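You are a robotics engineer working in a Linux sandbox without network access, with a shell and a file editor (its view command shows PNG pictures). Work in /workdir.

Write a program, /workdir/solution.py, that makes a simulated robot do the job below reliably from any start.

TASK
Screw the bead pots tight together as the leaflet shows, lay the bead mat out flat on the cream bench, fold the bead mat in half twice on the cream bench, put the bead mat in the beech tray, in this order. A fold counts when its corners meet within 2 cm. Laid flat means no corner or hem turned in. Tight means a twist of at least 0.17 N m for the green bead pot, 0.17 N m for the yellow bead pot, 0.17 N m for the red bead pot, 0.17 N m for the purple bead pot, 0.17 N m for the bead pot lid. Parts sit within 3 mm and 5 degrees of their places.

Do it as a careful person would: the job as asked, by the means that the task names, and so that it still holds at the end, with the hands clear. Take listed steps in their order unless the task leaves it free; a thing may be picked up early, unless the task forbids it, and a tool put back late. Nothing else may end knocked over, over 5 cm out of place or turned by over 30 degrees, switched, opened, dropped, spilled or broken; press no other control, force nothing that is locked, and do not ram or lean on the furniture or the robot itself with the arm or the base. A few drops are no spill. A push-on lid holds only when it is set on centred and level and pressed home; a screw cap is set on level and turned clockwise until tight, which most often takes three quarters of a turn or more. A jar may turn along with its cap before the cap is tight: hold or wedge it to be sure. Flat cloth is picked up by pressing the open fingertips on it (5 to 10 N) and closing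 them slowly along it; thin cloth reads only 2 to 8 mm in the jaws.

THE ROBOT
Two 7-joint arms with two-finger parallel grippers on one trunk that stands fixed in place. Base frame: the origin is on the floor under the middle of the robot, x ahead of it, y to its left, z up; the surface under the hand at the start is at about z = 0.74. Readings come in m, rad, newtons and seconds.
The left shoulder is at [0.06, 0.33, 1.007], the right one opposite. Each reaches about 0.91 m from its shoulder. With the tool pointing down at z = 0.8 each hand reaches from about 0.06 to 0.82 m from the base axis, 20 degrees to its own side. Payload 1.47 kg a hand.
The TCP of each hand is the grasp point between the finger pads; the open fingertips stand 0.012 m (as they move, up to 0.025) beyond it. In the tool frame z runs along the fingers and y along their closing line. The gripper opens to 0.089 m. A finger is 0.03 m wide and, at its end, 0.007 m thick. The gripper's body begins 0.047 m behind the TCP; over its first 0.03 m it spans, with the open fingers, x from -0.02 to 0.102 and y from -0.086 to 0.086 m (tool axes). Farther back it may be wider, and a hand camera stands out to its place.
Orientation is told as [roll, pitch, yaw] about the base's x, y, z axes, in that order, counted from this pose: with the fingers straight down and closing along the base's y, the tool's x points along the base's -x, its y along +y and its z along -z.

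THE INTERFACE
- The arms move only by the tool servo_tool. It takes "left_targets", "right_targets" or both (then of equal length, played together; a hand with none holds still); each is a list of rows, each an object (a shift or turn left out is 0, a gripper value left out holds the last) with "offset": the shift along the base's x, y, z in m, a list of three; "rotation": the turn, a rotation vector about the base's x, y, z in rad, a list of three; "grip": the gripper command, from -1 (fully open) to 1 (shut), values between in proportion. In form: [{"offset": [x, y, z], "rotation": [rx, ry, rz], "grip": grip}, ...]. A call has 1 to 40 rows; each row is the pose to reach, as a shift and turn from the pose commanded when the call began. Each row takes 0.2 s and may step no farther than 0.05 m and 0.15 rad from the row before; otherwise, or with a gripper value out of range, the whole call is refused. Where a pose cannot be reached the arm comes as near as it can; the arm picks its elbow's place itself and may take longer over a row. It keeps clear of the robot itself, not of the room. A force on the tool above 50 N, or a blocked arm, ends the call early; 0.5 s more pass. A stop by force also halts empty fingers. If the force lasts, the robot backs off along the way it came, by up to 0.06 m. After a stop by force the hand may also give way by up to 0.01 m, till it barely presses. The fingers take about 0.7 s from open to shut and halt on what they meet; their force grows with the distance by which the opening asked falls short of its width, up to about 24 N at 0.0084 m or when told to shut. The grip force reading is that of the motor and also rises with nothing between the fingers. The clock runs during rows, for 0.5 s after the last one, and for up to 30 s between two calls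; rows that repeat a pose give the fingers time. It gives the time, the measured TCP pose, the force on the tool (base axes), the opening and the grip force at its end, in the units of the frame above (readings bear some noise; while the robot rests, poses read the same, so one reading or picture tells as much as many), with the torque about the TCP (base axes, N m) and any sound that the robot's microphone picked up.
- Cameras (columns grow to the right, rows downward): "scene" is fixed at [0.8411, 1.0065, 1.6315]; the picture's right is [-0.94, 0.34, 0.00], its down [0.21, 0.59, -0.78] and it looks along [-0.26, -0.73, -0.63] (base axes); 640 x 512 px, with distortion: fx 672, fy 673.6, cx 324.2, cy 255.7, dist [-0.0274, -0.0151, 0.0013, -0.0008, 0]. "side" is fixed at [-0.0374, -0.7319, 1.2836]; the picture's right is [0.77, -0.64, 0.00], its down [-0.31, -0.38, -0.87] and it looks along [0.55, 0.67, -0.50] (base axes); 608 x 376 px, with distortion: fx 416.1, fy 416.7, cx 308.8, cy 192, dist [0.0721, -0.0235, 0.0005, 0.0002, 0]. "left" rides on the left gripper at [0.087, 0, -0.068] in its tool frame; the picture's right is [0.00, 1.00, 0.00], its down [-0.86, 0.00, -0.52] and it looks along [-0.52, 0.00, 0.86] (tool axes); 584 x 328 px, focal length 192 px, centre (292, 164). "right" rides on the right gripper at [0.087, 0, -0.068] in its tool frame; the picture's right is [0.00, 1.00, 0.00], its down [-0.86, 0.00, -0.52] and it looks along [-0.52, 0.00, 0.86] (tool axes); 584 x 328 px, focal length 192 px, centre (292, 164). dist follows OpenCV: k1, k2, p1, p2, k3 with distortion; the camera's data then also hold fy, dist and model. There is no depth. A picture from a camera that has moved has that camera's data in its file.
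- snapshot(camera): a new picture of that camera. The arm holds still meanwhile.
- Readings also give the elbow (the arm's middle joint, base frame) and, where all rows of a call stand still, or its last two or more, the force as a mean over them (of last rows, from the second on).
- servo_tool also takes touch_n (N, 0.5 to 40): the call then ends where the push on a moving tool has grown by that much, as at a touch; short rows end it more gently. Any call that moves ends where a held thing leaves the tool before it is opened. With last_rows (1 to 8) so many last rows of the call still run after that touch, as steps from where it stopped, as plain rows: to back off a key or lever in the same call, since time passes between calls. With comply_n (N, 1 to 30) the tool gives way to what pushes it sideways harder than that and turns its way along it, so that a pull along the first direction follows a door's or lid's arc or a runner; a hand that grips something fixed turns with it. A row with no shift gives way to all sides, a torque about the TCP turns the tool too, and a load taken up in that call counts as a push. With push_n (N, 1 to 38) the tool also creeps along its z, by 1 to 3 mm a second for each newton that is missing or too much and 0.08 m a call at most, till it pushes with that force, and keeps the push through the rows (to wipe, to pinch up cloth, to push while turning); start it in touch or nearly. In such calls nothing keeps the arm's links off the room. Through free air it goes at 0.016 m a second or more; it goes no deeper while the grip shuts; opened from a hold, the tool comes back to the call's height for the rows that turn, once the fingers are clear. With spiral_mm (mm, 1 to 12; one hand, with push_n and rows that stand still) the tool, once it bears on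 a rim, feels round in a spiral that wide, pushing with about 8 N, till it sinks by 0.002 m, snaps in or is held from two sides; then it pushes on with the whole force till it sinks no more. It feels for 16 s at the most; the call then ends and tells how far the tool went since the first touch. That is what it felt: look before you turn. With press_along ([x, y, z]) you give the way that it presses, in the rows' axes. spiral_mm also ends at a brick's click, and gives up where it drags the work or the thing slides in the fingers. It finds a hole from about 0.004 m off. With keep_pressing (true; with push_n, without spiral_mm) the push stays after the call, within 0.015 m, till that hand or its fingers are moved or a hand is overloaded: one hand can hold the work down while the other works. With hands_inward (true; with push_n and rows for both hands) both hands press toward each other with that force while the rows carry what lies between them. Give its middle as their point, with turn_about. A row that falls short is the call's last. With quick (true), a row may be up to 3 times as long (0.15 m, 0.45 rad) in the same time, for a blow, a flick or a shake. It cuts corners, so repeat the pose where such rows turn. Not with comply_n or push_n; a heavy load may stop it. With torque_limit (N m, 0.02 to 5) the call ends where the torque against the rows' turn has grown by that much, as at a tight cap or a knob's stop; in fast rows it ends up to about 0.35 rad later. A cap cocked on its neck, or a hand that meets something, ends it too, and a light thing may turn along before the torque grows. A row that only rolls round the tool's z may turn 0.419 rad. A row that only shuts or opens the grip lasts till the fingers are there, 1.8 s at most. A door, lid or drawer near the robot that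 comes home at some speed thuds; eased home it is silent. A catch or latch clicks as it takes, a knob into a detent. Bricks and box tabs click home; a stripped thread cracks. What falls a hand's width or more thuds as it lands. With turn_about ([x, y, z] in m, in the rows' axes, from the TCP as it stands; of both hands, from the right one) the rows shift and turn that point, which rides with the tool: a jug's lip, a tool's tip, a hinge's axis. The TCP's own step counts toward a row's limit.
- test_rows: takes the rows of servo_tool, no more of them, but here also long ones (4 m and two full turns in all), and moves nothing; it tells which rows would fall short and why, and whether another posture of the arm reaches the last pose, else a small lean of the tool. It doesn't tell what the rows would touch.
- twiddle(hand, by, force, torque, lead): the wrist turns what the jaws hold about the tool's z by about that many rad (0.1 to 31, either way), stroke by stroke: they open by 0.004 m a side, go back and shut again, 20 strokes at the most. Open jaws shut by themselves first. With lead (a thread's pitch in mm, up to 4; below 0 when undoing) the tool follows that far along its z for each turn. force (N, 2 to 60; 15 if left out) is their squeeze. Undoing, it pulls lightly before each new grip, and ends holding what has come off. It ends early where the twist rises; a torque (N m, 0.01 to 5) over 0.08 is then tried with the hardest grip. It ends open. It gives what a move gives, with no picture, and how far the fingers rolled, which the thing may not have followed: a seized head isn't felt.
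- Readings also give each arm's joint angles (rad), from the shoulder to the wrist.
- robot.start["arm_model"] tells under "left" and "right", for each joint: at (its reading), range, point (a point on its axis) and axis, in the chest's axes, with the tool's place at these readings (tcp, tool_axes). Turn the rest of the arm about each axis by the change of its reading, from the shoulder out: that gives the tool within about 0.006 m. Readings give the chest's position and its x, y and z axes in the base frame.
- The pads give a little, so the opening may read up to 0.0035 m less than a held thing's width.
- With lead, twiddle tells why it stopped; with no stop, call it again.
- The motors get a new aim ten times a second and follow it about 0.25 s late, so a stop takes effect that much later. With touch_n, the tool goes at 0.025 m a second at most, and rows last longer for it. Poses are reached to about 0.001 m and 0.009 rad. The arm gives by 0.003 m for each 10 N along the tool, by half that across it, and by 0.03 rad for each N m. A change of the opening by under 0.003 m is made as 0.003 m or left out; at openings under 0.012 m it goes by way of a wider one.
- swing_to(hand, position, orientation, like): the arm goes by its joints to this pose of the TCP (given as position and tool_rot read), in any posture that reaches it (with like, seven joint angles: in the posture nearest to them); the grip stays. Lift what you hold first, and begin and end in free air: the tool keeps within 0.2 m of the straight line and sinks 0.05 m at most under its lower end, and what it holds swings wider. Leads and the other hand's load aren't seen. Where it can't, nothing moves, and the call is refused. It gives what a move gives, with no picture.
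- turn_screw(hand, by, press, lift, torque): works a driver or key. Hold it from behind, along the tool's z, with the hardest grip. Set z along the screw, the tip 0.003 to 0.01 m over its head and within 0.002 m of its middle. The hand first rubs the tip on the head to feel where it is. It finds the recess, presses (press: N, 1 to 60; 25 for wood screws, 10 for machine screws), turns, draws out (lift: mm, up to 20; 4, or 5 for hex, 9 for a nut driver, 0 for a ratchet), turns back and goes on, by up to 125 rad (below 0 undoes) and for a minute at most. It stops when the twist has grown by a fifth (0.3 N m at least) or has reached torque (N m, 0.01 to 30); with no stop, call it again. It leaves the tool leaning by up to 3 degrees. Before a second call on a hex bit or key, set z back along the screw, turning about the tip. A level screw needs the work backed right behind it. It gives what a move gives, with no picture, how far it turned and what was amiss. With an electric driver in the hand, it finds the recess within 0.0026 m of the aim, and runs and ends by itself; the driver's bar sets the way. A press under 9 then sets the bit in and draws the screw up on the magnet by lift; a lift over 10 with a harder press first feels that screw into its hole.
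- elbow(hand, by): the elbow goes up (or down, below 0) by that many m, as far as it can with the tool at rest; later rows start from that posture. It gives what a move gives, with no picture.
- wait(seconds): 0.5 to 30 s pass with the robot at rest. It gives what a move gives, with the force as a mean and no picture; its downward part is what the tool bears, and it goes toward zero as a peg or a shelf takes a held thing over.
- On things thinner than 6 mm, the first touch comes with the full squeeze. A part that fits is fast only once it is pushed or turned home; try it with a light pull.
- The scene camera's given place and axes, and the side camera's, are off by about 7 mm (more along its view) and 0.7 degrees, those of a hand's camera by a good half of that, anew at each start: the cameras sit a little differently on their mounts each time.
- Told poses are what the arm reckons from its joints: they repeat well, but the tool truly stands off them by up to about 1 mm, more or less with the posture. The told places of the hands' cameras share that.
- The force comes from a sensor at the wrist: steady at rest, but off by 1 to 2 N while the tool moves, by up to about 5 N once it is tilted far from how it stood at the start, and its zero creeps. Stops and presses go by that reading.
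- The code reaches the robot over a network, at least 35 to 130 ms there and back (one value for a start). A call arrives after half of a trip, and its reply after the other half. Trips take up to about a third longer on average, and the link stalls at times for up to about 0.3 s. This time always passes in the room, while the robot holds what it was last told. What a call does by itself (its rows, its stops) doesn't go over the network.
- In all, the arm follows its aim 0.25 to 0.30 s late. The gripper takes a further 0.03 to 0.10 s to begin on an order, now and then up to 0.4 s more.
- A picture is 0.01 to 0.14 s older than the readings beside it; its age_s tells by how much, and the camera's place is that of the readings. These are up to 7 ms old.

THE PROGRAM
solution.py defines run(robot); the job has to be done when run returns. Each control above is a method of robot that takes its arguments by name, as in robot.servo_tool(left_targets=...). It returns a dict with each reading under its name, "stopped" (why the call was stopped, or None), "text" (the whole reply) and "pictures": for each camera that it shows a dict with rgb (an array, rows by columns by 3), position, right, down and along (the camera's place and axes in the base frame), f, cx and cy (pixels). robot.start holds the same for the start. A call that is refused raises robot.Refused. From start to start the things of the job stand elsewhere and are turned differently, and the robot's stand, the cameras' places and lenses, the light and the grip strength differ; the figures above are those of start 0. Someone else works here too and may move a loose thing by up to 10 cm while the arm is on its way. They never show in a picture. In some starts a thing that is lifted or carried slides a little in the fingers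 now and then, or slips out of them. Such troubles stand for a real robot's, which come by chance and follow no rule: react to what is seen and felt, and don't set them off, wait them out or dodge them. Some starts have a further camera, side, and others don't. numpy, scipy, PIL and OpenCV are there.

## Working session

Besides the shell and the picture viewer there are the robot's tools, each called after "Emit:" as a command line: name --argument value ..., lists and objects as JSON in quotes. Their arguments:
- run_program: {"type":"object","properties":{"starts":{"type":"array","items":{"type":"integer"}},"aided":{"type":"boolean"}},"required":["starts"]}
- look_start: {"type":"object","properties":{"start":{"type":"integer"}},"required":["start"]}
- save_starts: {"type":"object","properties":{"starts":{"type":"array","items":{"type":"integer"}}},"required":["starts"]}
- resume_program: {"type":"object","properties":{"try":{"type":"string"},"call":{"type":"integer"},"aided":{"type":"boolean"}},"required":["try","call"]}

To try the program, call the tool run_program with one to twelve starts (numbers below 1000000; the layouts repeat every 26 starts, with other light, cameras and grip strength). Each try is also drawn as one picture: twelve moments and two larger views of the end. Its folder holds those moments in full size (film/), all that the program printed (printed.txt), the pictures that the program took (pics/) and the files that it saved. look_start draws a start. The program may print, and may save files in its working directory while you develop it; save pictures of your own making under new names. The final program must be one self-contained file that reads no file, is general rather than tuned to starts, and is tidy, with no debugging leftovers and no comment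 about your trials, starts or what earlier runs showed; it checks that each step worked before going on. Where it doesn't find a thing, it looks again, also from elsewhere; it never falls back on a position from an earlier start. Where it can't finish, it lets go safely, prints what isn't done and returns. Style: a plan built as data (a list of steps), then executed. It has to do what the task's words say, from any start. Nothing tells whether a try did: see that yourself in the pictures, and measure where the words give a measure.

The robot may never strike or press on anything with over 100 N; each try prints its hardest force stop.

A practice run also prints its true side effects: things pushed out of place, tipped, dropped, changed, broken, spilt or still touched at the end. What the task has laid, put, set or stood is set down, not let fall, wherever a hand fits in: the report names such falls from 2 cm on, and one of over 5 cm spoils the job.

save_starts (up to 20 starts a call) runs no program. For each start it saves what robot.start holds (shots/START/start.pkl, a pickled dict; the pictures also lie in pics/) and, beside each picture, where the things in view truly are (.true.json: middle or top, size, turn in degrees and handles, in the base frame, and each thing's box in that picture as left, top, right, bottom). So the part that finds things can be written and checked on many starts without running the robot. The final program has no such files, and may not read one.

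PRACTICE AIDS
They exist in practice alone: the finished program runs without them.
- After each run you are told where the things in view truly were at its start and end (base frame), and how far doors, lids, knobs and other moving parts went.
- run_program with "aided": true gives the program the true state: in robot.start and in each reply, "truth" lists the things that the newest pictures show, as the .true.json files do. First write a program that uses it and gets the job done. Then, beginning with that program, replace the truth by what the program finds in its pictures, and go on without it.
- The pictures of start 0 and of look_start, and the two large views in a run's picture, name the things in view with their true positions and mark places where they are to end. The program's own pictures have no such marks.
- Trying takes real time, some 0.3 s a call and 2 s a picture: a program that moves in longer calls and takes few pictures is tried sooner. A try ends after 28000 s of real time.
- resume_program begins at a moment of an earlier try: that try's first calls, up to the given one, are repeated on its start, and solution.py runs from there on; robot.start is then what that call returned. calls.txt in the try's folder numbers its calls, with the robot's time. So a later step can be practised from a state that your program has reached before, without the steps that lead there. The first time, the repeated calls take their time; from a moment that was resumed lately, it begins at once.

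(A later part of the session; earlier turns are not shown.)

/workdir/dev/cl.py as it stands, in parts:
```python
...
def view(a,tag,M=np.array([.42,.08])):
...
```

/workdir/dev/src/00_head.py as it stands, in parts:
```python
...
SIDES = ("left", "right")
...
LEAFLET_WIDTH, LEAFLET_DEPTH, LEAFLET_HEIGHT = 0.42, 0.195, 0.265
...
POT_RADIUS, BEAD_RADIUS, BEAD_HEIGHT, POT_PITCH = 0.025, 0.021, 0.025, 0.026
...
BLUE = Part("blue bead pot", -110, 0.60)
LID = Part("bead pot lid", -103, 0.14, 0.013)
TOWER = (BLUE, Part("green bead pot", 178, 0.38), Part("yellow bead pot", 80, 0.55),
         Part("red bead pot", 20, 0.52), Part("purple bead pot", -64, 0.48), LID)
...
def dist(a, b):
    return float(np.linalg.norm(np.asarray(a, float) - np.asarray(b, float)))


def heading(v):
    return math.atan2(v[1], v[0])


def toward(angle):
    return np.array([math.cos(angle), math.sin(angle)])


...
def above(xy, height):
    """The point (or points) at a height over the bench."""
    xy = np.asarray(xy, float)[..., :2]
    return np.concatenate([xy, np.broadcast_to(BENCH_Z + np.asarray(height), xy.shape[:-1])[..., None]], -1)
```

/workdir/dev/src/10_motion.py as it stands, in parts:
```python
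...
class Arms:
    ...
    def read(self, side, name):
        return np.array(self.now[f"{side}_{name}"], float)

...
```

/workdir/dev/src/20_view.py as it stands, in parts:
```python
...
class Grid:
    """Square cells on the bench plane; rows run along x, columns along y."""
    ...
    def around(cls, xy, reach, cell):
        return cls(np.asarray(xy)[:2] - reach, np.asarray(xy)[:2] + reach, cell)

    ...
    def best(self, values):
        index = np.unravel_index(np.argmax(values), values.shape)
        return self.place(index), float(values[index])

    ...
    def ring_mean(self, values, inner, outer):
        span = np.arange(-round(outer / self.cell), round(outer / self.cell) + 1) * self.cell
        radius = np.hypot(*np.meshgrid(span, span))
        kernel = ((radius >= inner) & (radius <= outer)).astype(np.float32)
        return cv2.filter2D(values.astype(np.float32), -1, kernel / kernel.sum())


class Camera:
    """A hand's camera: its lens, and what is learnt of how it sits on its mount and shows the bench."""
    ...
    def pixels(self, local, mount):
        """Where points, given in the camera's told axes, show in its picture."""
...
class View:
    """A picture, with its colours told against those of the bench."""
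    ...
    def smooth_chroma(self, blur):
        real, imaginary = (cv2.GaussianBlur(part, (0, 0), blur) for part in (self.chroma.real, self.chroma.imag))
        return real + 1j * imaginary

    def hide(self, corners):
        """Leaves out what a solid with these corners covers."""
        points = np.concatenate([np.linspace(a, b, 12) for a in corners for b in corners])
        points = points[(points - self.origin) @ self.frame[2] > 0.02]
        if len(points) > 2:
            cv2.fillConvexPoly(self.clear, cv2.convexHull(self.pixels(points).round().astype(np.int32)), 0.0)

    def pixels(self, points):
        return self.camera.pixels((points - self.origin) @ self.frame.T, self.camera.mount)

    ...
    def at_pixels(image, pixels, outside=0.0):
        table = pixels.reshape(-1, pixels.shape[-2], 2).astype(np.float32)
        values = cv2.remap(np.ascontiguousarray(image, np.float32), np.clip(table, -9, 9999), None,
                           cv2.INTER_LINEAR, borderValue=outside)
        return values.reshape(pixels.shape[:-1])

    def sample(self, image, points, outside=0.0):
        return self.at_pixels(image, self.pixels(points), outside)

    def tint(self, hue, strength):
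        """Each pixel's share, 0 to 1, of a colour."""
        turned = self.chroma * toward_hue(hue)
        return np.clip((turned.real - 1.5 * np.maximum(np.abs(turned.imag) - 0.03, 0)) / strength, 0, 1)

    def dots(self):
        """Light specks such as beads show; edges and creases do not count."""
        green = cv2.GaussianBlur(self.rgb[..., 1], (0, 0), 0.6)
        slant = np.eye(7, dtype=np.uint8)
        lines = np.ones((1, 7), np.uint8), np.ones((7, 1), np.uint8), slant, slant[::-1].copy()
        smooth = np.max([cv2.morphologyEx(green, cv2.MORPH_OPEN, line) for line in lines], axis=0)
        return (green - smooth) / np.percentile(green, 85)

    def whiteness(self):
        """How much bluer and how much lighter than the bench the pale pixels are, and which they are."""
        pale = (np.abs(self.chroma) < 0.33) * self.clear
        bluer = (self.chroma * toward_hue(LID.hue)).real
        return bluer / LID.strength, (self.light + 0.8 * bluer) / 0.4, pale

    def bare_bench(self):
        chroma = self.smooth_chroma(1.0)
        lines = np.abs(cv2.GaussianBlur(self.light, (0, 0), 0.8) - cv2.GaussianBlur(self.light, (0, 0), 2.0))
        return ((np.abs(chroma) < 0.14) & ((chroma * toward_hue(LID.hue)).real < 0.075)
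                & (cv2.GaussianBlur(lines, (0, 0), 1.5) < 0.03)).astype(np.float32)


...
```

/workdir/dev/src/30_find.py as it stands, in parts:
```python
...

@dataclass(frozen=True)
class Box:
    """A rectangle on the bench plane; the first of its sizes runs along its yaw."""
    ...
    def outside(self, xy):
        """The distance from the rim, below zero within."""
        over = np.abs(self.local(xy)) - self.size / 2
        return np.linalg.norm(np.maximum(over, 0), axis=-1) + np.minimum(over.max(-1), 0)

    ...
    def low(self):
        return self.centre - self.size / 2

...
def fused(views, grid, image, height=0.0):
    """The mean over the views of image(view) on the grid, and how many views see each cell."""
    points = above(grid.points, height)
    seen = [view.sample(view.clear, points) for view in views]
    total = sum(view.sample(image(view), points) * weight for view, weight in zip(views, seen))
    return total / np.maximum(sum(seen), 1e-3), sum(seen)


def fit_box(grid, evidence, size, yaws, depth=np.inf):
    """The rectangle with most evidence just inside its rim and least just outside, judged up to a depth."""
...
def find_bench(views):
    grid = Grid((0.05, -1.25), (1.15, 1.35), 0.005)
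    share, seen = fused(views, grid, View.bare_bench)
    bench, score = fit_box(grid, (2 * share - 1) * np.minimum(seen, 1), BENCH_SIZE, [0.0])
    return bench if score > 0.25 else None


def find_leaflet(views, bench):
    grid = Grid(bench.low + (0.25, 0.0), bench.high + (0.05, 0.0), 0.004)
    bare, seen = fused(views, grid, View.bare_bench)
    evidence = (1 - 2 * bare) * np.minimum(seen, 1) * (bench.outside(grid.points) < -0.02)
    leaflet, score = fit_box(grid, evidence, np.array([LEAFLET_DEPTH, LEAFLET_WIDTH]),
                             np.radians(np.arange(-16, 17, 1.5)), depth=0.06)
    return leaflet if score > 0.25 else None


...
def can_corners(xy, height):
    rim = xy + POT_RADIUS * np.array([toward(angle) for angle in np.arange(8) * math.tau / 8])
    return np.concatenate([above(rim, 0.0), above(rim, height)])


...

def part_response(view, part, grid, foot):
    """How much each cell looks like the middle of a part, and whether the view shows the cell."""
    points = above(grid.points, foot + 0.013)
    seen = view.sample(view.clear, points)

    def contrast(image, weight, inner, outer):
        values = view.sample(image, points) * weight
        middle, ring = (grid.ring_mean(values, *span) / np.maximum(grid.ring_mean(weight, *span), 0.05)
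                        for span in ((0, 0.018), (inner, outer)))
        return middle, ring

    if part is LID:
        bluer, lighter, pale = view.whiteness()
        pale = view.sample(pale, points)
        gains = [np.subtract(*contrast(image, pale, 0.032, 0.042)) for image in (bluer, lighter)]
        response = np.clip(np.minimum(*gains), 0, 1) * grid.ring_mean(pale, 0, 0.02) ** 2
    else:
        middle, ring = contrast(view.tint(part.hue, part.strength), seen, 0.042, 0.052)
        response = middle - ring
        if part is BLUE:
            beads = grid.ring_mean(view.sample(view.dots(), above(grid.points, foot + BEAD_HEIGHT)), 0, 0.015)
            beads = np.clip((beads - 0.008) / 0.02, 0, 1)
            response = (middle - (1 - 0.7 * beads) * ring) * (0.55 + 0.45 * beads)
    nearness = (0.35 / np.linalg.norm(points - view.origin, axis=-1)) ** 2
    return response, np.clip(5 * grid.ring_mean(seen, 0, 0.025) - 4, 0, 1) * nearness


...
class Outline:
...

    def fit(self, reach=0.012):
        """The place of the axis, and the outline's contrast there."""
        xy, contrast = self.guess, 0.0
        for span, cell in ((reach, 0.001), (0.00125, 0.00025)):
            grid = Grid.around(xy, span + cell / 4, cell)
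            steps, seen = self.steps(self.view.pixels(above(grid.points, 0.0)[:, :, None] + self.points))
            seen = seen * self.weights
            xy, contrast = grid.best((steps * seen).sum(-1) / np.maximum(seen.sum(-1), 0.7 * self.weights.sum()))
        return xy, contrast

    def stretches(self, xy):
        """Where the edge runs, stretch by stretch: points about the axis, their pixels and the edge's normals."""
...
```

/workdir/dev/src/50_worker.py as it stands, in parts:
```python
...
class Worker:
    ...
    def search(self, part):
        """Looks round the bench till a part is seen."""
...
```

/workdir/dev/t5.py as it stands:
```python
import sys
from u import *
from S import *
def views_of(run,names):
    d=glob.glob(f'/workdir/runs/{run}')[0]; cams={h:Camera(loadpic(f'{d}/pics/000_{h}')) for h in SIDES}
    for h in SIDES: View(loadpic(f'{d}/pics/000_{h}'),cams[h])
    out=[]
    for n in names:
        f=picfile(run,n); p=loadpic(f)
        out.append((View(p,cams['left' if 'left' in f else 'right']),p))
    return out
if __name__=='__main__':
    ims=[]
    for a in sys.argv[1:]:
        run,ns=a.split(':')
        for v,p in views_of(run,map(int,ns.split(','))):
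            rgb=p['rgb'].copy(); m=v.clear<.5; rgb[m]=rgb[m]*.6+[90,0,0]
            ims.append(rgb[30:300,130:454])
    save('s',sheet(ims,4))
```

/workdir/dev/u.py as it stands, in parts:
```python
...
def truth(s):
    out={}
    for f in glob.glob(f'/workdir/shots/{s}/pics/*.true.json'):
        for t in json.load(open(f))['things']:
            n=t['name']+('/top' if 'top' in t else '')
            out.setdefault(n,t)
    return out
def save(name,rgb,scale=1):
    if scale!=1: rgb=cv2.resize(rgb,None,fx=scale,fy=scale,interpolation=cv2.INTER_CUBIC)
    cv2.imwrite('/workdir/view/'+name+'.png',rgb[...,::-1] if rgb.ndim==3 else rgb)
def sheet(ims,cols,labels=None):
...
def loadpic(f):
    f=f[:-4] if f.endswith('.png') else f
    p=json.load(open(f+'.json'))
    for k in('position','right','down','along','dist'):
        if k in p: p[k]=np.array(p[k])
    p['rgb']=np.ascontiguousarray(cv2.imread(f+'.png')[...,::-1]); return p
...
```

```bash
cd /workdir/dev; cat > t7.py <<'E'
import sys
from u import *
from S import *
from t5 import views_of
ims=[]
for a in sys.argv[1:]:
    run,ns=a.split(':')
    for v,p in views_of(run,map(int,ns.split(','))):
        ims.append(cv2.resize(p['rgb'],None,fx=.75,fy=.75,interpolation=cv2.INTER_AREA))
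save('s',sheet(ims,3))
E
python3 t7.py 026_start4:2,3,7,28 026_start12:251,256; cat S.py; ls /workdir/runs/026_start4/pics | grep -c true
```

```text
import glob
exec(''.join(open(f).read() for f in sorted(glob.glob('/workdir/dev/src/*.py'))))
0
```

View /workdir/view/s.png

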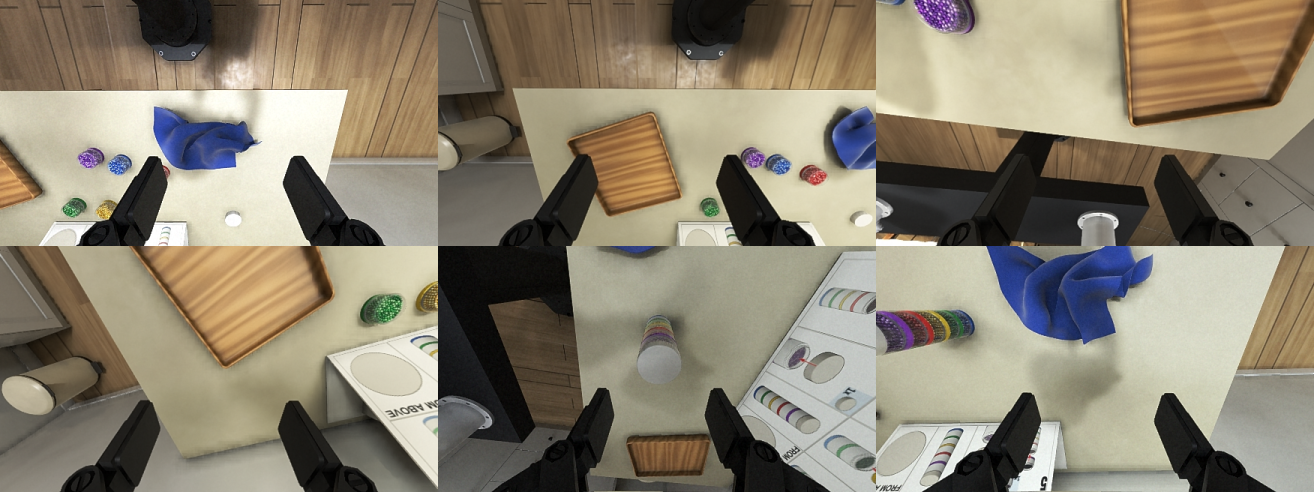

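```bash
cd /workdir/dev; cat > t8.py <<'E'
import sys
from u import *
from S import *
from t5 import views_of
ims=[];ims2=[]
for a in sys.argv[1:]:
    run,ns,k=a.split(':'); part=TOWER[int(k)]
    for v,p in views_of(run,map(int,ns.split(','))):
        t=v.tint(part.hue,part.strength*1.3)
        ims.append(np.clip(p['rgb'][100:260,212:372]*1.5,0,255).astype(np.uint8)); ims2.append((t[100:260,212:372]*255).astype(np.uint8))
save('s',sheet(ims+ims2,len(ims)),1.3)
E
python3 t8.py 026_start15:87:1 026_start22:71:1 026_start15:100,105:2 026_start22:84,89:2; cat t3.py | head -30; python3 - <<'E'
import sys; sys.path.insert(0,'/workdir/dev')
from u import *
t=truth(4)
for k,v in t.items(): print(k,{a:b for a,b in v.items() if a in('centre','top','yaw','size')})
E
```

```text
from u import *
from S import *
ims=[]
for s in(2,18,0):
    V=pickle.load(open(f'../runs/022_start{s}/survey.pkl','rb')); t=truth(s)
    cams={h:Camera() for h in SIDES}; views=[View(p,cams[c]) for c,p in V]
    for k in (0,1,2,3):
        v=views[k]; rgb=V[k][1]['rgb'].copy(); m=v.bare_bench()>0
        rgb[~m]=rgb[~m]*[1,.6,.6]
        ims.append(cv2.resize(rgb,None,fx=.62,fy=.62,interpolation=cv2.INTER_AREA))
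save('s',sheet(ims,4))
blue bead pot {'centre': [0.572, 0.007, 0.756], 'size': [0.05, 0.05, 0.031], 'yaw': 175.0}
green bead pot {'centre': [0.719, -0.16, 0.756], 'size': [0.05, 0.05, 0.031], 'yaw': -52.0}
yellow bead pot {'centre': [0.727, -0.063, 0.756], 'size': [0.05, 0.05, 0.031], 'yaw': -70.0}
red bead pot {'centre': [0.604, 0.11, 0.756], 'size': [0.05, 0.05, 0.031], 'yaw': 15.0}
purple bead pot {'centre': [0.552, -0.066, 0.756], 'size': [0.05, 0.05, 0.031], 'yaw': 10.0}
bead pot lid {'centre': [0.767, 0.317, 0.747], 'size': [0.05, 0.05, 0.013], 'yaw': 141.0}
bead mat {'centre': [0.5, 0.252, 0.756]}
cream bench/top {'top': [0.687, -0.04, 0.74], 'size': [1.22, 0.6], 'yaw': -90.0}
beech tray/top {'top': [0.586, -0.394, 0.745], 'size': [0.22, 0.25], 'yaw': -72.0}
beech tray {'centre': [0.586, -0.394, 0.752], 'size': [0.23, 0.26, 0.025], 'yaw': -72.0}
```

View /workdir/view/s.png

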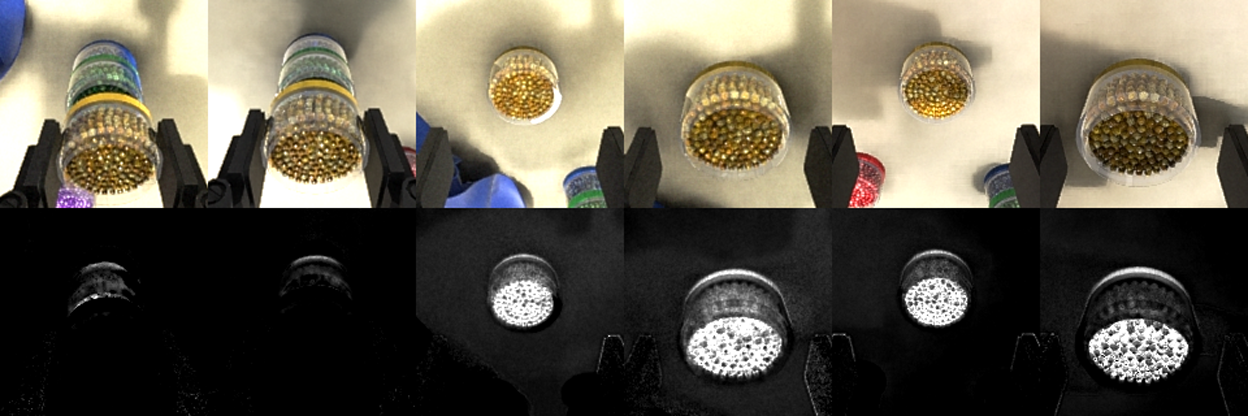

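```bash
cd /workdir/dev; cat > t9.py <<'E'
# survey check on every run: leaflet, tray, parts
import sys,re
from u import *
from S import *
def survey_views(run):
    d=f'/workdir/runs/{run}'; cams={h:Camera(loadpic(f'{d}/pics/000_{h}')) for h in SIDES}
    fs=[f'{d}/pics/000_{h}.png' for h in SIDES]+[f for f in sorted(glob.glob(d+'/pics/*.png')) if not os.path.basename(f).startswith('000_')][:6]
    return [View(loadpic(f),cams['left' if 'left' in f else 'right']) for f in fs]
if __name__=='__main__':
  ims=[]
  for run in sys.argv[1:]:
    s=int(run.split('start')[1]); t=truth(s); V=survey_views(run)
    b=find_bench(V); l=find_leaflet(V,b)
    print(run,'foot',round(l.centre[0]-LEAFLET_DEPTH/2-b.low[0],3),'y',round(l.centre[1]-b.centre[1],3),'yaw',round(math.degrees(l.yaw),1))
    g=Grid(b.low,b.high,.003)
    im=np.dstack([fused(V,g,lambda v:v.rgb[...,c])[0] for c in range(3)]).clip(0,255).astype(np.uint8).copy()
    cv2.polylines(im,[((l.corners-g.low)/g.cell)[:,::-1].round().astype(np.int32)],True,(255,0,0),1)
    ims.append(im[::-1,::-1])
  save('s',sheet(ims,3))
E
python3 t9.py 026_start{1,3,4,7,12,15,18,22} 025_start{0,9} 024_start2
```

```text
026_start1 foot 0.388 y 0.002 yaw -1.0
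026_start3 foot 0.392 y 0.002 yaw 0.5
026_start4 foot 0.356 y 0.03 yaw -16.0
026_start7 foot 0.388 y 0.014 yaw 0.5
026_start12 foot 0.392 y -0.002 yaw -2.5
026_start15 foot 0.388 y 0.026 yaw 0.5
026_start18 foot 0.392 y 0.01 yaw -1.0
026_start22 foot 0.388 y 0.022 yaw -1.0
025_start0 foot 0.404 y 0.022 yaw 0.5
025_start9 foot 0.384 y -0.026 yaw -2.5
024_start2 foot 0.38 y 0.002 yaw -1.0
```

View /workdir/view/s.png

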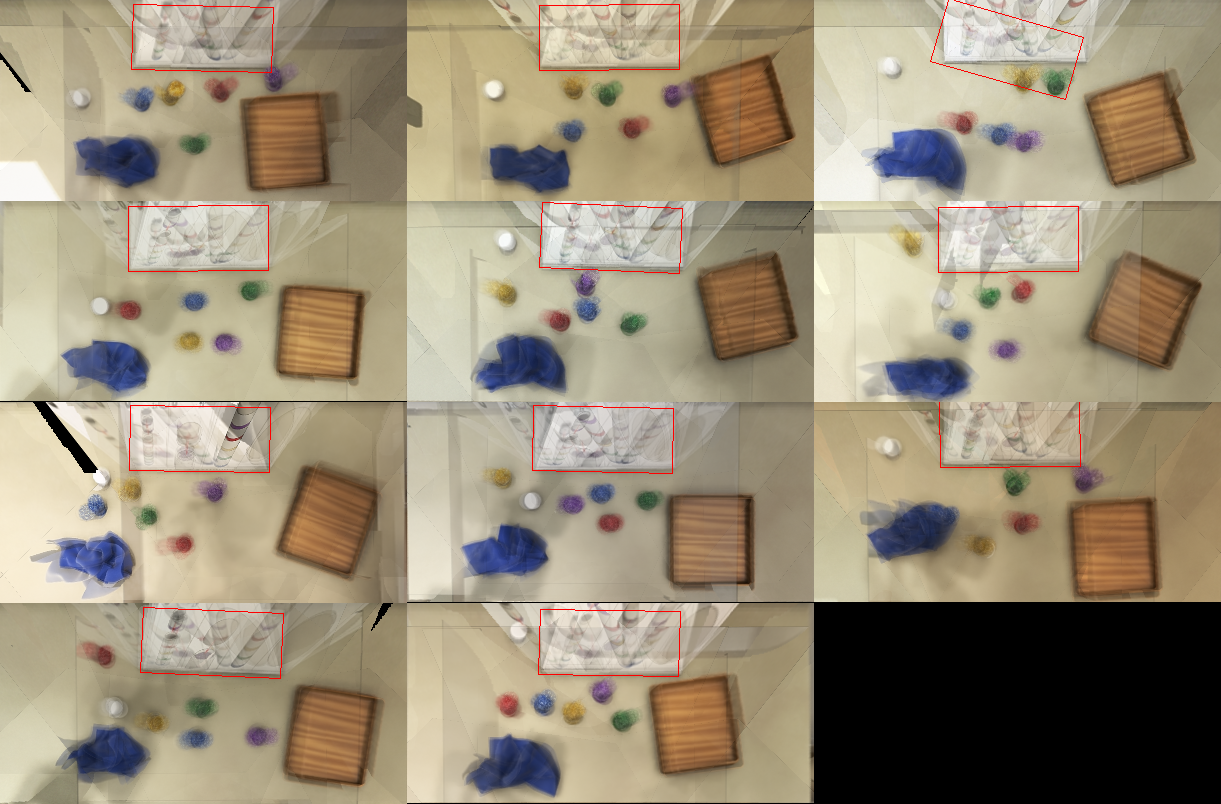

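```bash
cd /workdir/dev; python3 - <<'E'
import re
p='src/30_find.py'; s=open(p).read()
old=s[s.index("    bare, seen = fused(views, grid, View.bare_bench)\n    evidence = (1 - 2 * bare)"):s.index("    return leaflet if score")]
new='''    paper, seen = fused(views, grid, lambda view: (1 - view.bare_bench()) * (np.abs(view.smooth_chroma(2.5)) < 0.24))
    evidence = (2 * paper - 1) * np.minimum(seen, 1) * (bench.outside(grid.points) < -0.02)
    leaflet, score = fit_box(grid, evidence, np.array([LEAFLET_DEPTH, LEAFLET_WIDTH]),
                             np.radians(np.arange(-4, 5, 1.0)), depth=0.08)
'''
s=s.replace(old,new)
open(p,'w').write(s)
E
python3 t9.py 026_start{1,3,4,7,12,15,18,22} 025_start{0,9} 024_start2
cat > ds.py <<'E'
# data set of close views from the logs
import re,sys
from u import *
def rows():
    out=[]
    for d in sorted(glob.glob('/workdir/runs/02[4-9]_*')+glob.glob('/workdir/runs/0[3-9]?_*')):
        run=os.path.basename(d); stack=1; cur=None
        for l in open(d+'/log.txt'):
            m=re.match(r'\[(\d+) ',l)
            if not m: continue
            n=int(m[1])
            for k,w in enumerate(['green','yellow','red','purple','lid']):
                if 'STEP screw on' in l and w in l.split('screw on')[1]: stack=k+1
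            if 'STEP tighten' in l: stack=6
            e=re.search(r"\[ ?(-?[\d.]+) +(-?[\d.]+) *\] \('err', \[(-?[\d.]+), (-?[\d.]+)\]\)",l)
            kind=l.split()[2]
            if kind=='hover': cur=[i for i,w in enumerate(['blue','green','yellow','red','purple','lid']) if w in l][0]
            if kind in('hover','down','line') and e and not (kind=='line' and 'line up None' in l):
                xy=np.array([float(e[1]),float(e[2])]); t=xy-np.array([float(e[3]),float(e[4])])/1000
                out.append((run,n-(kind=='line'),kind,0 if kind=='line' else cur,stack,t))
    return out
if __name__=='__main__':
    r=rows(); print(len(r)); import collections; print(collections.Counter((k,p) for _,_,k,p,_,_ in r))
E
python3 ds.py
```

```text
026_start1 foot 0.388 y 0.002 yaw -1.0
026_start3 foot 0.392 y 0.006 yaw 1.0
026_start4 foot 0.396 y 0.014 yaw 0.0
026_start7 foot 0.384 y 0.014 yaw 1.0
026_start12 foot 0.392 y -0.002 yaw -1.0
026_start15 foot 0.388 y 0.026 yaw 0.0
026_start18 foot 0.388 y 0.01 yaw -1.0
026_start22 foot 0.388 y 0.018 yaw 0.0
025_start0 foot 0.4 y 0.018 yaw -1.0
025_start9 foot 0.384 y -0.026 yaw -2.0
024_start2 foot 0.376 y 0.002 yaw -2.0
331
Counter({('line', 0): 53, ('hover', 0): 39, ('hover', 1): 39, ('hover', 2): 33, ('down', 1): 27, ('down', 2): 25, ('down', 0): 22, ('hover', 5): 22, ('down', 5): 20, ('hover', 4): 18, ('hover', 3): 12, ('down', 4): 11, ('down', 3): 10})
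```

```bash
cd /workdir/dev; python3 - <<'E'
p='src/30_find.py'; s=open(p).read()
a=s.index("def part_response"); b=s.index("@dataclass(frozen=True)\nclass Sighting")
new='''def levels(stack, foot=0.0):
    """The parts of a stack with the heights of their feet, the topmost first."""
    return [(part, foot + POT_PITCH * level) for level, part in enumerate(stack)][::-1]


def top_response(view, part, grid, foot):
    """How much each cell looks like the middle of a part's top, and whether the view shows the cell."""
    points = above(grid.points, foot + min(part.height, 0.02))
    seen = view.sample(view.clear, points)

    def contrast(image, weight, inner, outer):
        values = view.sample(image, points) * weight
        middle, ring = (grid.ring_mean(values, *span) / np.maximum(grid.ring_mean(weight, *span), 0.05)
                        for span in ((0, 0.018), (inner, outer)))
        return middle, ring

    if part is LID:
        bluer, lighter, pale = view.whiteness()
        pale = view.sample(pale, points)
        gains = [np.subtract(*contrast(image, pale, 0.032, 0.042)) for image in (bluer, lighter + 0.3 * bluer)]
        response = np.clip(np.minimum(*gains), 0, 1) * grid.ring_mean(pale, 0, 0.02) ** 2
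    else:
        middle, ring = contrast(view.tint(part.hue, part.strength), seen, 0.042, 0.052)
        response = middle - ring
        if part is BLUE:
            beads = grid.ring_mean(view.sample(view.dots(), above(grid.points, foot + BEAD_HEIGHT)), 0, 0.015)
            beads = np.clip((beads - 0.008) / 0.02, 0, 1)
            response = (middle - (1 - 0.7 * beads) * ring) * (0.55 + 0.45 * beads)
    nearness = (0.35 / np.linalg.norm(points - view.origin, axis=-1)) ** 2
    return response, np.clip(5 * grid.ring_mean(seen, 0, 0.025) - 4, 0, 1) * nearness


def wall_response(view, part, grid, foot):
    """How much the wall of a pot inside a tower would show that pot's colour, for a tower on each cell."""
    facing = view.origin[:2] - grid.points
    wall = grid.points + POT_RADIUS * facing / np.linalg.norm(facing, axis=-1, keepdims=True)
    tint = cv2.GaussianBlur(view.tint(part.hue, 0.3 * part.strength) * view.clear, (0, 0), 1.0)
    return np.clip(1.6 * grid.ring_mean(view.sample(tint, above(wall, foot + 0.006)), 0, 0.008), 0, 1)


def spot(views, stack, grid, allowed=True):
    """The rough place of a part, or of a tower of parts, by all views together, and how sure it is."""
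    (top, foot), *lower = levels(stack)
    total = weights = 0.0
    for view in views:
        response, weight = top_response(view, top, grid, foot)
        walls = [wall_response(view, part, grid, foot) for part, foot in lower[:3]]
        total = total + weight * (2 * response + sum(walls)) / (2 + len(walls))
        weights = weights + weight
    return grid.best(total / np.maximum(weights, 0.4) * allowed)


class Outline:
    """The clearest edges in a view of a part, or of the top of a tower, as points about its axis."""

    def __init__(self, view, stack, guess, foot=0.0):
        self.view, self.guess = view, np.asarray(guess, float)
        near = heading(view.origin[:2] - guess) + np.linspace(-1.5, 1.5, 32)
        (top, foot), *lower = levels(stack, foot)
        if top is LID:
            arcs = [(top, np.linspace(0, math.tau, 56, endpoint=False), POT_RADIUS - 0.0003, foot + top.height, 1.0),
                    (top, near[4:-4], POT_RADIUS, foot, 0.7)]
        else:
            arcs = [(top, near, POT_RADIUS, foot, 1.0), (top, near[2:-2], BEAD_RADIUS, foot + top.height, 0.3),
                    (top, near[2:-2] + math.pi, BEAD_RADIUS, foot + BEAD_HEIGHT, 0.3)]
        arcs += [(part, near, POT_RADIUS, foot, 0.6) for part, foot in lower[:1]]
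        rows = np.array([(*(radius * toward(a)), z, *toward(a), 0.0, weight, TOWER.index(part))
                         for part, angles, radius, z, weight in arcs for a in angles])
        self.points, self.weights = rows[:, :3], rows[:, 6]
        self.parts = [(rows[:, 7] == TOWER.index(part), self.images(part)) for part in stack[-2:]]
        rim = above(guess, 0.0) + self.points
        normals = view.pixels(rim + 0.001 * rows[:, 3:6]) - view.pixels(rim)
        self.normals = normals / np.linalg.norm(normals, axis=-1, keepdims=True)

    def images(self, part):
        if part is LID:
            return [cv2.GaussianBlur(image, (0, 0), 0.7) for image in (self.view.light, self.view.whiteness()[0])]
        return [self.view.tint(part.hue, part.strength * 1.3)]

    def steps(self, pixels):
        """How much like the edge that belongs there each pixel looks, and whether it is in sight."""
        inner, outer = pixels - 1.3 * self.normals, pixels + 1.3 * self.normals
        likeness = np.zeros(pixels.shape[:-1])
        for own, images in self.parts:
            steps = [View.at_pixels(image, inner[..., own, :]) - View.at_pixels(image, outer[..., own, :])
                     for image in images]
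            likeness[..., own] = (0.6 * np.tanh(steps[0] / 0.4) if len(steps) == 1 else
                                  0.6 * np.tanh(np.abs(steps[0]) / 0.12) + 0.2 * np.tanh(steps[1] / 0.5) - 0.1)
        return likeness, View.at_pixels(self.view.clear, outer)

'''
rest=s[s.index("    def fit(self, reach"):b]
s=s[:a]+new+rest+s[b:]
open(p,'w').write(s)
E
cat > t10.py <<'E'
import sys,collections
from u import *
from S import *
from ds import rows
from t5 import views_of
R=rows(); by=collections.defaultdict(list)
for r in R: by[r[0]].append(r)
res=collections.defaultdict(list)
for run,rs in by.items():
    for (_,n,kind,k,stack,t),(v,p) in zip(rs,views_of(run,[r[1] for r in rs])):
        st=list(TOWER[:stack]) if k==0 else [TOWER[k]]
        if kind=='line':
            ax=np.array([p['right'],p['down'],p['along']]); tcp=np.array(p['position'])+0.087*(0.86*ax[1]+0.52*ax[2])+0.068*(-0.52*ax[1]+0.86*ax[2])
            hang=.0306 if stack<5 else .0256
            rim=can_corners(tcp[:2],.031 if stack<5 else .013)+(0,0,tcp[2]-.74-hang); v.hide(rim)
        xy,c=Outline(v,st,t).fit()
        rough,sure=spot([v],st,Grid.around(t+.011,.1,.003))
        wrong=max(Outline(v,st,t+.028*toward(a)).fit()[1] for a in heading(v.origin[:2]-t)+np.array([0,1.5,3.14,-1.5]))
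        x2,c2=Outline(v,st,rough).fit()
        key=(kind,TOWER[k].name[:3] if len(st)==1 else f'T{len(st)}')
        res[key].append((dist(xy,t)*1000,c,wrong,c-wrong,dist(rough,t)*1000,sure,dist(x2,t)*1000,run,n))
for key in sorted(res):
    a=np.array([r[:7] for r in res[key]]); m=np.median(a,0)
    print(key,len(a),f'err {m[0]:.1f}/{a[:,0].max():.1f} c {m[1]:.2f}/{a[:,1].min():.2f} wrong {m[2]:.2f}/{a[:,2].max():.2f} marg {a[:,3].min():.2f} rough {m[4]:.0f}/{a[:,4].max():.0f} sure {m[5]:.2f}/{a[:,5].min():.2f} bad {(a[:,6]>8).sum()}',res[key][a[:,3].argmin()][7:])
E
time python3 t10.py
```

```text
('down', 'T6') 11 err 2.9/8.8 c 0.38/0.27 wrong 0.15/0.21 marg 0.07 rough 5/13 sure 0.88/0.66 bad 2 ('026_start18', 211)
('down', 'bea') 20 err 3.2/9.6 c 0.49/0.36 wrong 0.16/0.30 marg 0.16 rough 8/16 sure 0.74/0.59 bad 2 ('026_start12', 206)
('down', 'blu') 11 err 2.2/4.8 c 0.34/0.27 wrong 0.20/0.27 marg 0.05 rough 4/10 sure 0.86/0.70 bad 0 ('024_start0', 17)
('down', 'gre') 27 err 3.6/5.3 c 0.28/0.17 wrong 0.21/0.28 marg -0.01 rough 6/9 sure 0.75/0.52 bad 0 ('025_start0', 129)
('down', 'pur') 11 err 4.1/6.7 c 0.32/0.21 wrong 0.18/0.23 marg 0.05 rough 6/10 sure 0.83/0.57 bad 0 ('025_start15', 152)
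('down', 'red') 10 err 4.2/10.0 c 0.38/0.26 wrong 0.22/0.24 marg 0.13 rough 4/9 sure 0.83/0.75 bad 2 ('025_start15', 120)
('down', 'yel') 25 err 2.9/9.0 c 0.33/0.26 wrong 0.27/0.37 marg -0.09 rough 4/9 sure 0.75/0.61 bad 1 ('026_start15', 131)
('hover', 'T6') 22 err 7.0/19.2 c 0.50/0.00 wrong 0.14/0.44 marg -0.11 rough 12/154 sure 0.92/0.00 bad 10 ('025_start18', 261)
('hover', 'bea') 22 err 3.3/9.5 c 0.57/0.53 wrong 0.20/0.28 marg 0.32 rough 8/98 sure 0.96/0.67 bad 3 ('026_start12', 215)
('hover', 'blu') 17 err 2.6/5.9 c 0.34/0.32 wrong 0.27/0.29 marg 0.04 rough 2/10 sure 0.89/0.86 bad 0 ('025_start0', 31)
('hover', 'gre') 39 err 4.1/14.6 c 0.31/0.20 wrong 0.26/0.33 marg -0.11 rough 4/12 sure 0.88/0.80 bad 9 ('024_start0', 58)
('hover', 'pur') 18 err 5.1/8.4 c 0.40/0.27 wrong 0.23/0.28 marg 0.05 rough 4/11 sure 0.94/0.87 bad 1 ('025_start15', 149)
('hover', 'red') 12 err 4.2/10.3 c 0.44/0.25 wrong 0.24/0.31 marg 0.03 rough 4/11 sure 0.92/0.88 bad 2 ('025_start15', 115)
('hover', 'yel') 33 err 3.5/15.7 c 0.33/0.24 wrong 0.29/0.33 marg -0.04 rough 4/9 sure 0.85/0.78 bad 10 ('026_start15', 122)
('line', 'T2') 10 err 4.1/7.4 c 0.30/0.20 wrong 0.15/0.18 marg 0.04 rough 29/121 sure 0.27/0.09 bad 10 ('024_start2', 66)
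('line', 'T3') 10 err 4.8/9.8 c 0.27/0.23 wrong 0.13/0.23 marg 0.03 rough 23/38 sure 0.19/0.10 bad 10 ('024_start2', 100)
('line', 'T4') 10 err 4.6/6.7 c 0.29/0.25 wrong 0.16/0.22 marg 0.03 rough 20/94 sure 0.20/0.16 bad 9 ('026_start12', 176)
('line', 'T5') 11 err 4.2/8.8 c 0.32/0.28 wrong 0.16/0.25 marg 0.03 rough 22/99 sure 0.26/0.21 bad 11 ('025_start15', 211)
('line', 'blu') 12 err 4.1/5.5 c 0.31/0.22 wrong 0.17/0.31 marg 0.06 rough 58/128 sure 0.39/0.19 bad 11 ('025_start18', 36)
real	0m33.476s
user	0m33.149s
sys	0m0.340s
```

```bash
cd /workdir/dev; cat > t10.py <<'E'
import sys,collections
from u import *
from S import *
from ds import rows
from t5 import views_of
def data():
    by=collections.defaultdict(list)
    for r in rows():
        if len(sys.argv)<2 or r[0]>=sys.argv[1]: by[r[0]].append(r)
    for run,rs in by.items():
        items=[]
        for (_,n,kind,k,stack,t),(v,p) in zip(rs,views_of(run,[r[1] for r in rs])):
            if run=='025_start18' and n>230 or run=='026_start12' and n>252: continue
            st=list(TOWER[:stack]) if k==0 else [TOWER[k]]
            if kind=='line':
                ax=v.frame; tcp=v.origin+0.087*(0.86*ax[1]+0.52*ax[2])+0.068*(-0.52*ax[1]+0.86*ax[2])
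                hang=.0306 if stack<5 else .0256
                v.hide(can_corners(tcp[:2],.031 if stack<5 else .013)+(0,0,tcp[2]-.74-hang))
            items.append((v,st,t,kind,run,n))
        for cam in {i[0].camera for i in items}:
          for it in range(2):
            S=[]
            for v,st,t,*_ in items:
                if v.camera is cam:
                    o=Outline(v,st,t); xy,c=o.fit(.007); S.append((v,t,*o.stretches(xy)))
            sp=np.array([.004,.004,.008,.007,.007,.007])
            def err(m): return np.concatenate([((cam.pixels((above(t,0.)+P-v.origin)@v.frame.T,m*sp)-px)*N).sum(-1)/.6 for v,t,P,px,N in S if len(P)]+[m])
            cam.mount=optimize.least_squares(err,np.zeros(6),loss='soft_l1').x*sp
        yield from items
res=collections.defaultdict(list)
for v,st,t,kind,run,n in data():
        xy,c=Outline(v,st,t).fit()
        rough,sure=spot([v],st,Grid.around(t+.011,.1,.003))
        wrong=max(Outline(v,st,t+.028*toward(a)).fit()[1] for a in heading(v.origin[:2]-t)+np.array([0,1.5,3.14,-1.5]))
        x2,c2=Outline(v,st,rough).fit()
        key=(kind,st[0].name[:3] if len(st)==1 else f'T{len(st)}')
        res[key].append((dist(xy,t)*1000,c,wrong,c-wrong,dist(rough,t)*1000,sure,dist(x2,t)*1000,run,n))
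for key in sorted(res):
    a=np.array([r[:7] for r in res[key]]); m=np.median(a,0)
    print(*key,len(a),f'err {m[0]:.1f}/{a[:,0].max():.1f} c {m[1]:.2f}/{a[:,1].min():.2f} wrong {m[2]:.2f}/{a[:,2].max():.2f} marg {a[:,3].min():.2f} rough {m[4]:.0f}/{a[:,4].max():.0f} sure {m[5]:.2f}/{a[:,5].min():.2f} bad {(a[:,6]>5).sum()}',*res[key][a[:,0].argmax()][7:])
E
sed -i 's/BEAD_RADIUS, foot + top.height, 0.3)/BEAD_RADIUS, foot + top.height, 0.45)/; s/BEAD_RADIUS, foot + BEAD_HEIGHT, 0.3)/BEAD_RADIUS, foot + BEAD_HEIGHT, 0.6)/' src/30_find.py; time python3 t10.py
```

```text
down T6 11 err 0.6/1.5 c 0.40/0.31 wrong 0.14/0.22 marg 0.10 rough 5/9 sure 0.87/0.78 bad 0 025_start18 209
down bea 20 err 0.7/1.8 c 0.53/0.44 wrong 0.15/0.18 marg 0.29 rough 7/109 sure 0.75/0.60 bad 1 024_start2 165
down blu 11 err 1.6/2.3 c 0.33/0.27 wrong 0.17/0.18 marg 0.09 rough 3/11 sure 0.87/0.77 bad 0 026_start18 19
down gre 27 err 0.4/1.9 c 0.28/0.19 wrong 0.16/0.21 marg 0.03 rough 4/7 sure 0.74/0.52 bad 0 026_start18 31
down pur 11 err 0.7/1.6 c 0.32/0.26 wrong 0.15/0.17 marg 0.12 rough 4/15 sure 0.84/0.58 bad 0 025_start9 143
down red 10 err 0.5/1.1 c 0.39/0.30 wrong 0.17/0.18 marg 0.13 rough 5/8 sure 0.83/0.73 bad 0 026_start7 125
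down yel 25 err 0.6/3.1 c 0.30/0.25 wrong 0.20/0.30 marg -0.04 rough 4/9 sure 0.75/0.62 bad 0 025_start15 52
hover T6 14 err 0.7/19.2 c 0.52/0.00 wrong 0.15/0.23 marg 0.00 rough 4/126 sure 0.94/0.00 bad 2 024_start9 267
hover bea 22 err 0.7/1.5 c 0.59/0.55 wrong 0.17/0.23 marg 0.38 rough 6/99 sure 0.95/0.68 bad 1 024_start2 160
hover blu 17 err 0.5/1.8 c 0.34/0.29 wrong 0.21/0.24 marg 0.07 rough 2/6 sure 0.90/0.87 bad 0 026_start18 16
hover gre 39 err 0.6/13.1 c 0.31/0.21 wrong 0.21/0.26 marg -0.01 rough 2/7 sure 0.88/0.79 bad 3 024_start0 58
hover pur 18 err 0.7/1.5 c 0.40/0.36 wrong 0.18/0.23 marg 0.14 rough 3/7 sure 0.94/0.87 bad 0 026_start12 151
hover red 12 err 0.5/1.3 c 0.45/0.36 wrong 0.22/0.25 marg 0.19 rough 3/6 sure 0.92/0.89 bad 0 024_start9 81
hover yel 33 err 0.6/2.2 c 0.36/0.26 wrong 0.24/0.26 marg 0.02 rough 3/6 sure 0.86/0.77 bad 0 025_start15 49
line T2 10 err 0.5/1.1 c 0.30/0.22 wrong 0.13/0.15 marg 0.08 rough 23/113 sure 0.27/0.10 bad 9 026_start7 93
line T3 10 err 0.6/0.9 c 0.27/0.23 wrong 0.14/0.20 marg 0.08 rough 18/44 sure 0.15/0.09 bad 8 025_start9 104
line T4 10 err 0.7/1.3 c 0.31/0.27 wrong 0.13/0.20 marg 0.10 rough 21/98 sure 0.20/0.16 bad 10 026_start7 167
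line T5 11 err 0.7/1.4 c 0.32/0.29 wrong 0.14/0.22 marg 0.07 rough 23/96 sure 0.25/0.19 bad 11 024_start2 181
line blu 12 err 0.9/1.2 c 0.32/0.22 wrong 0.13/0.24 marg 0.13 rough 94/135 sure 0.41/0.21 bad 12 026_start18 36
real	0m32.859s
user	0m32.732s
sys	0m0.312s
```

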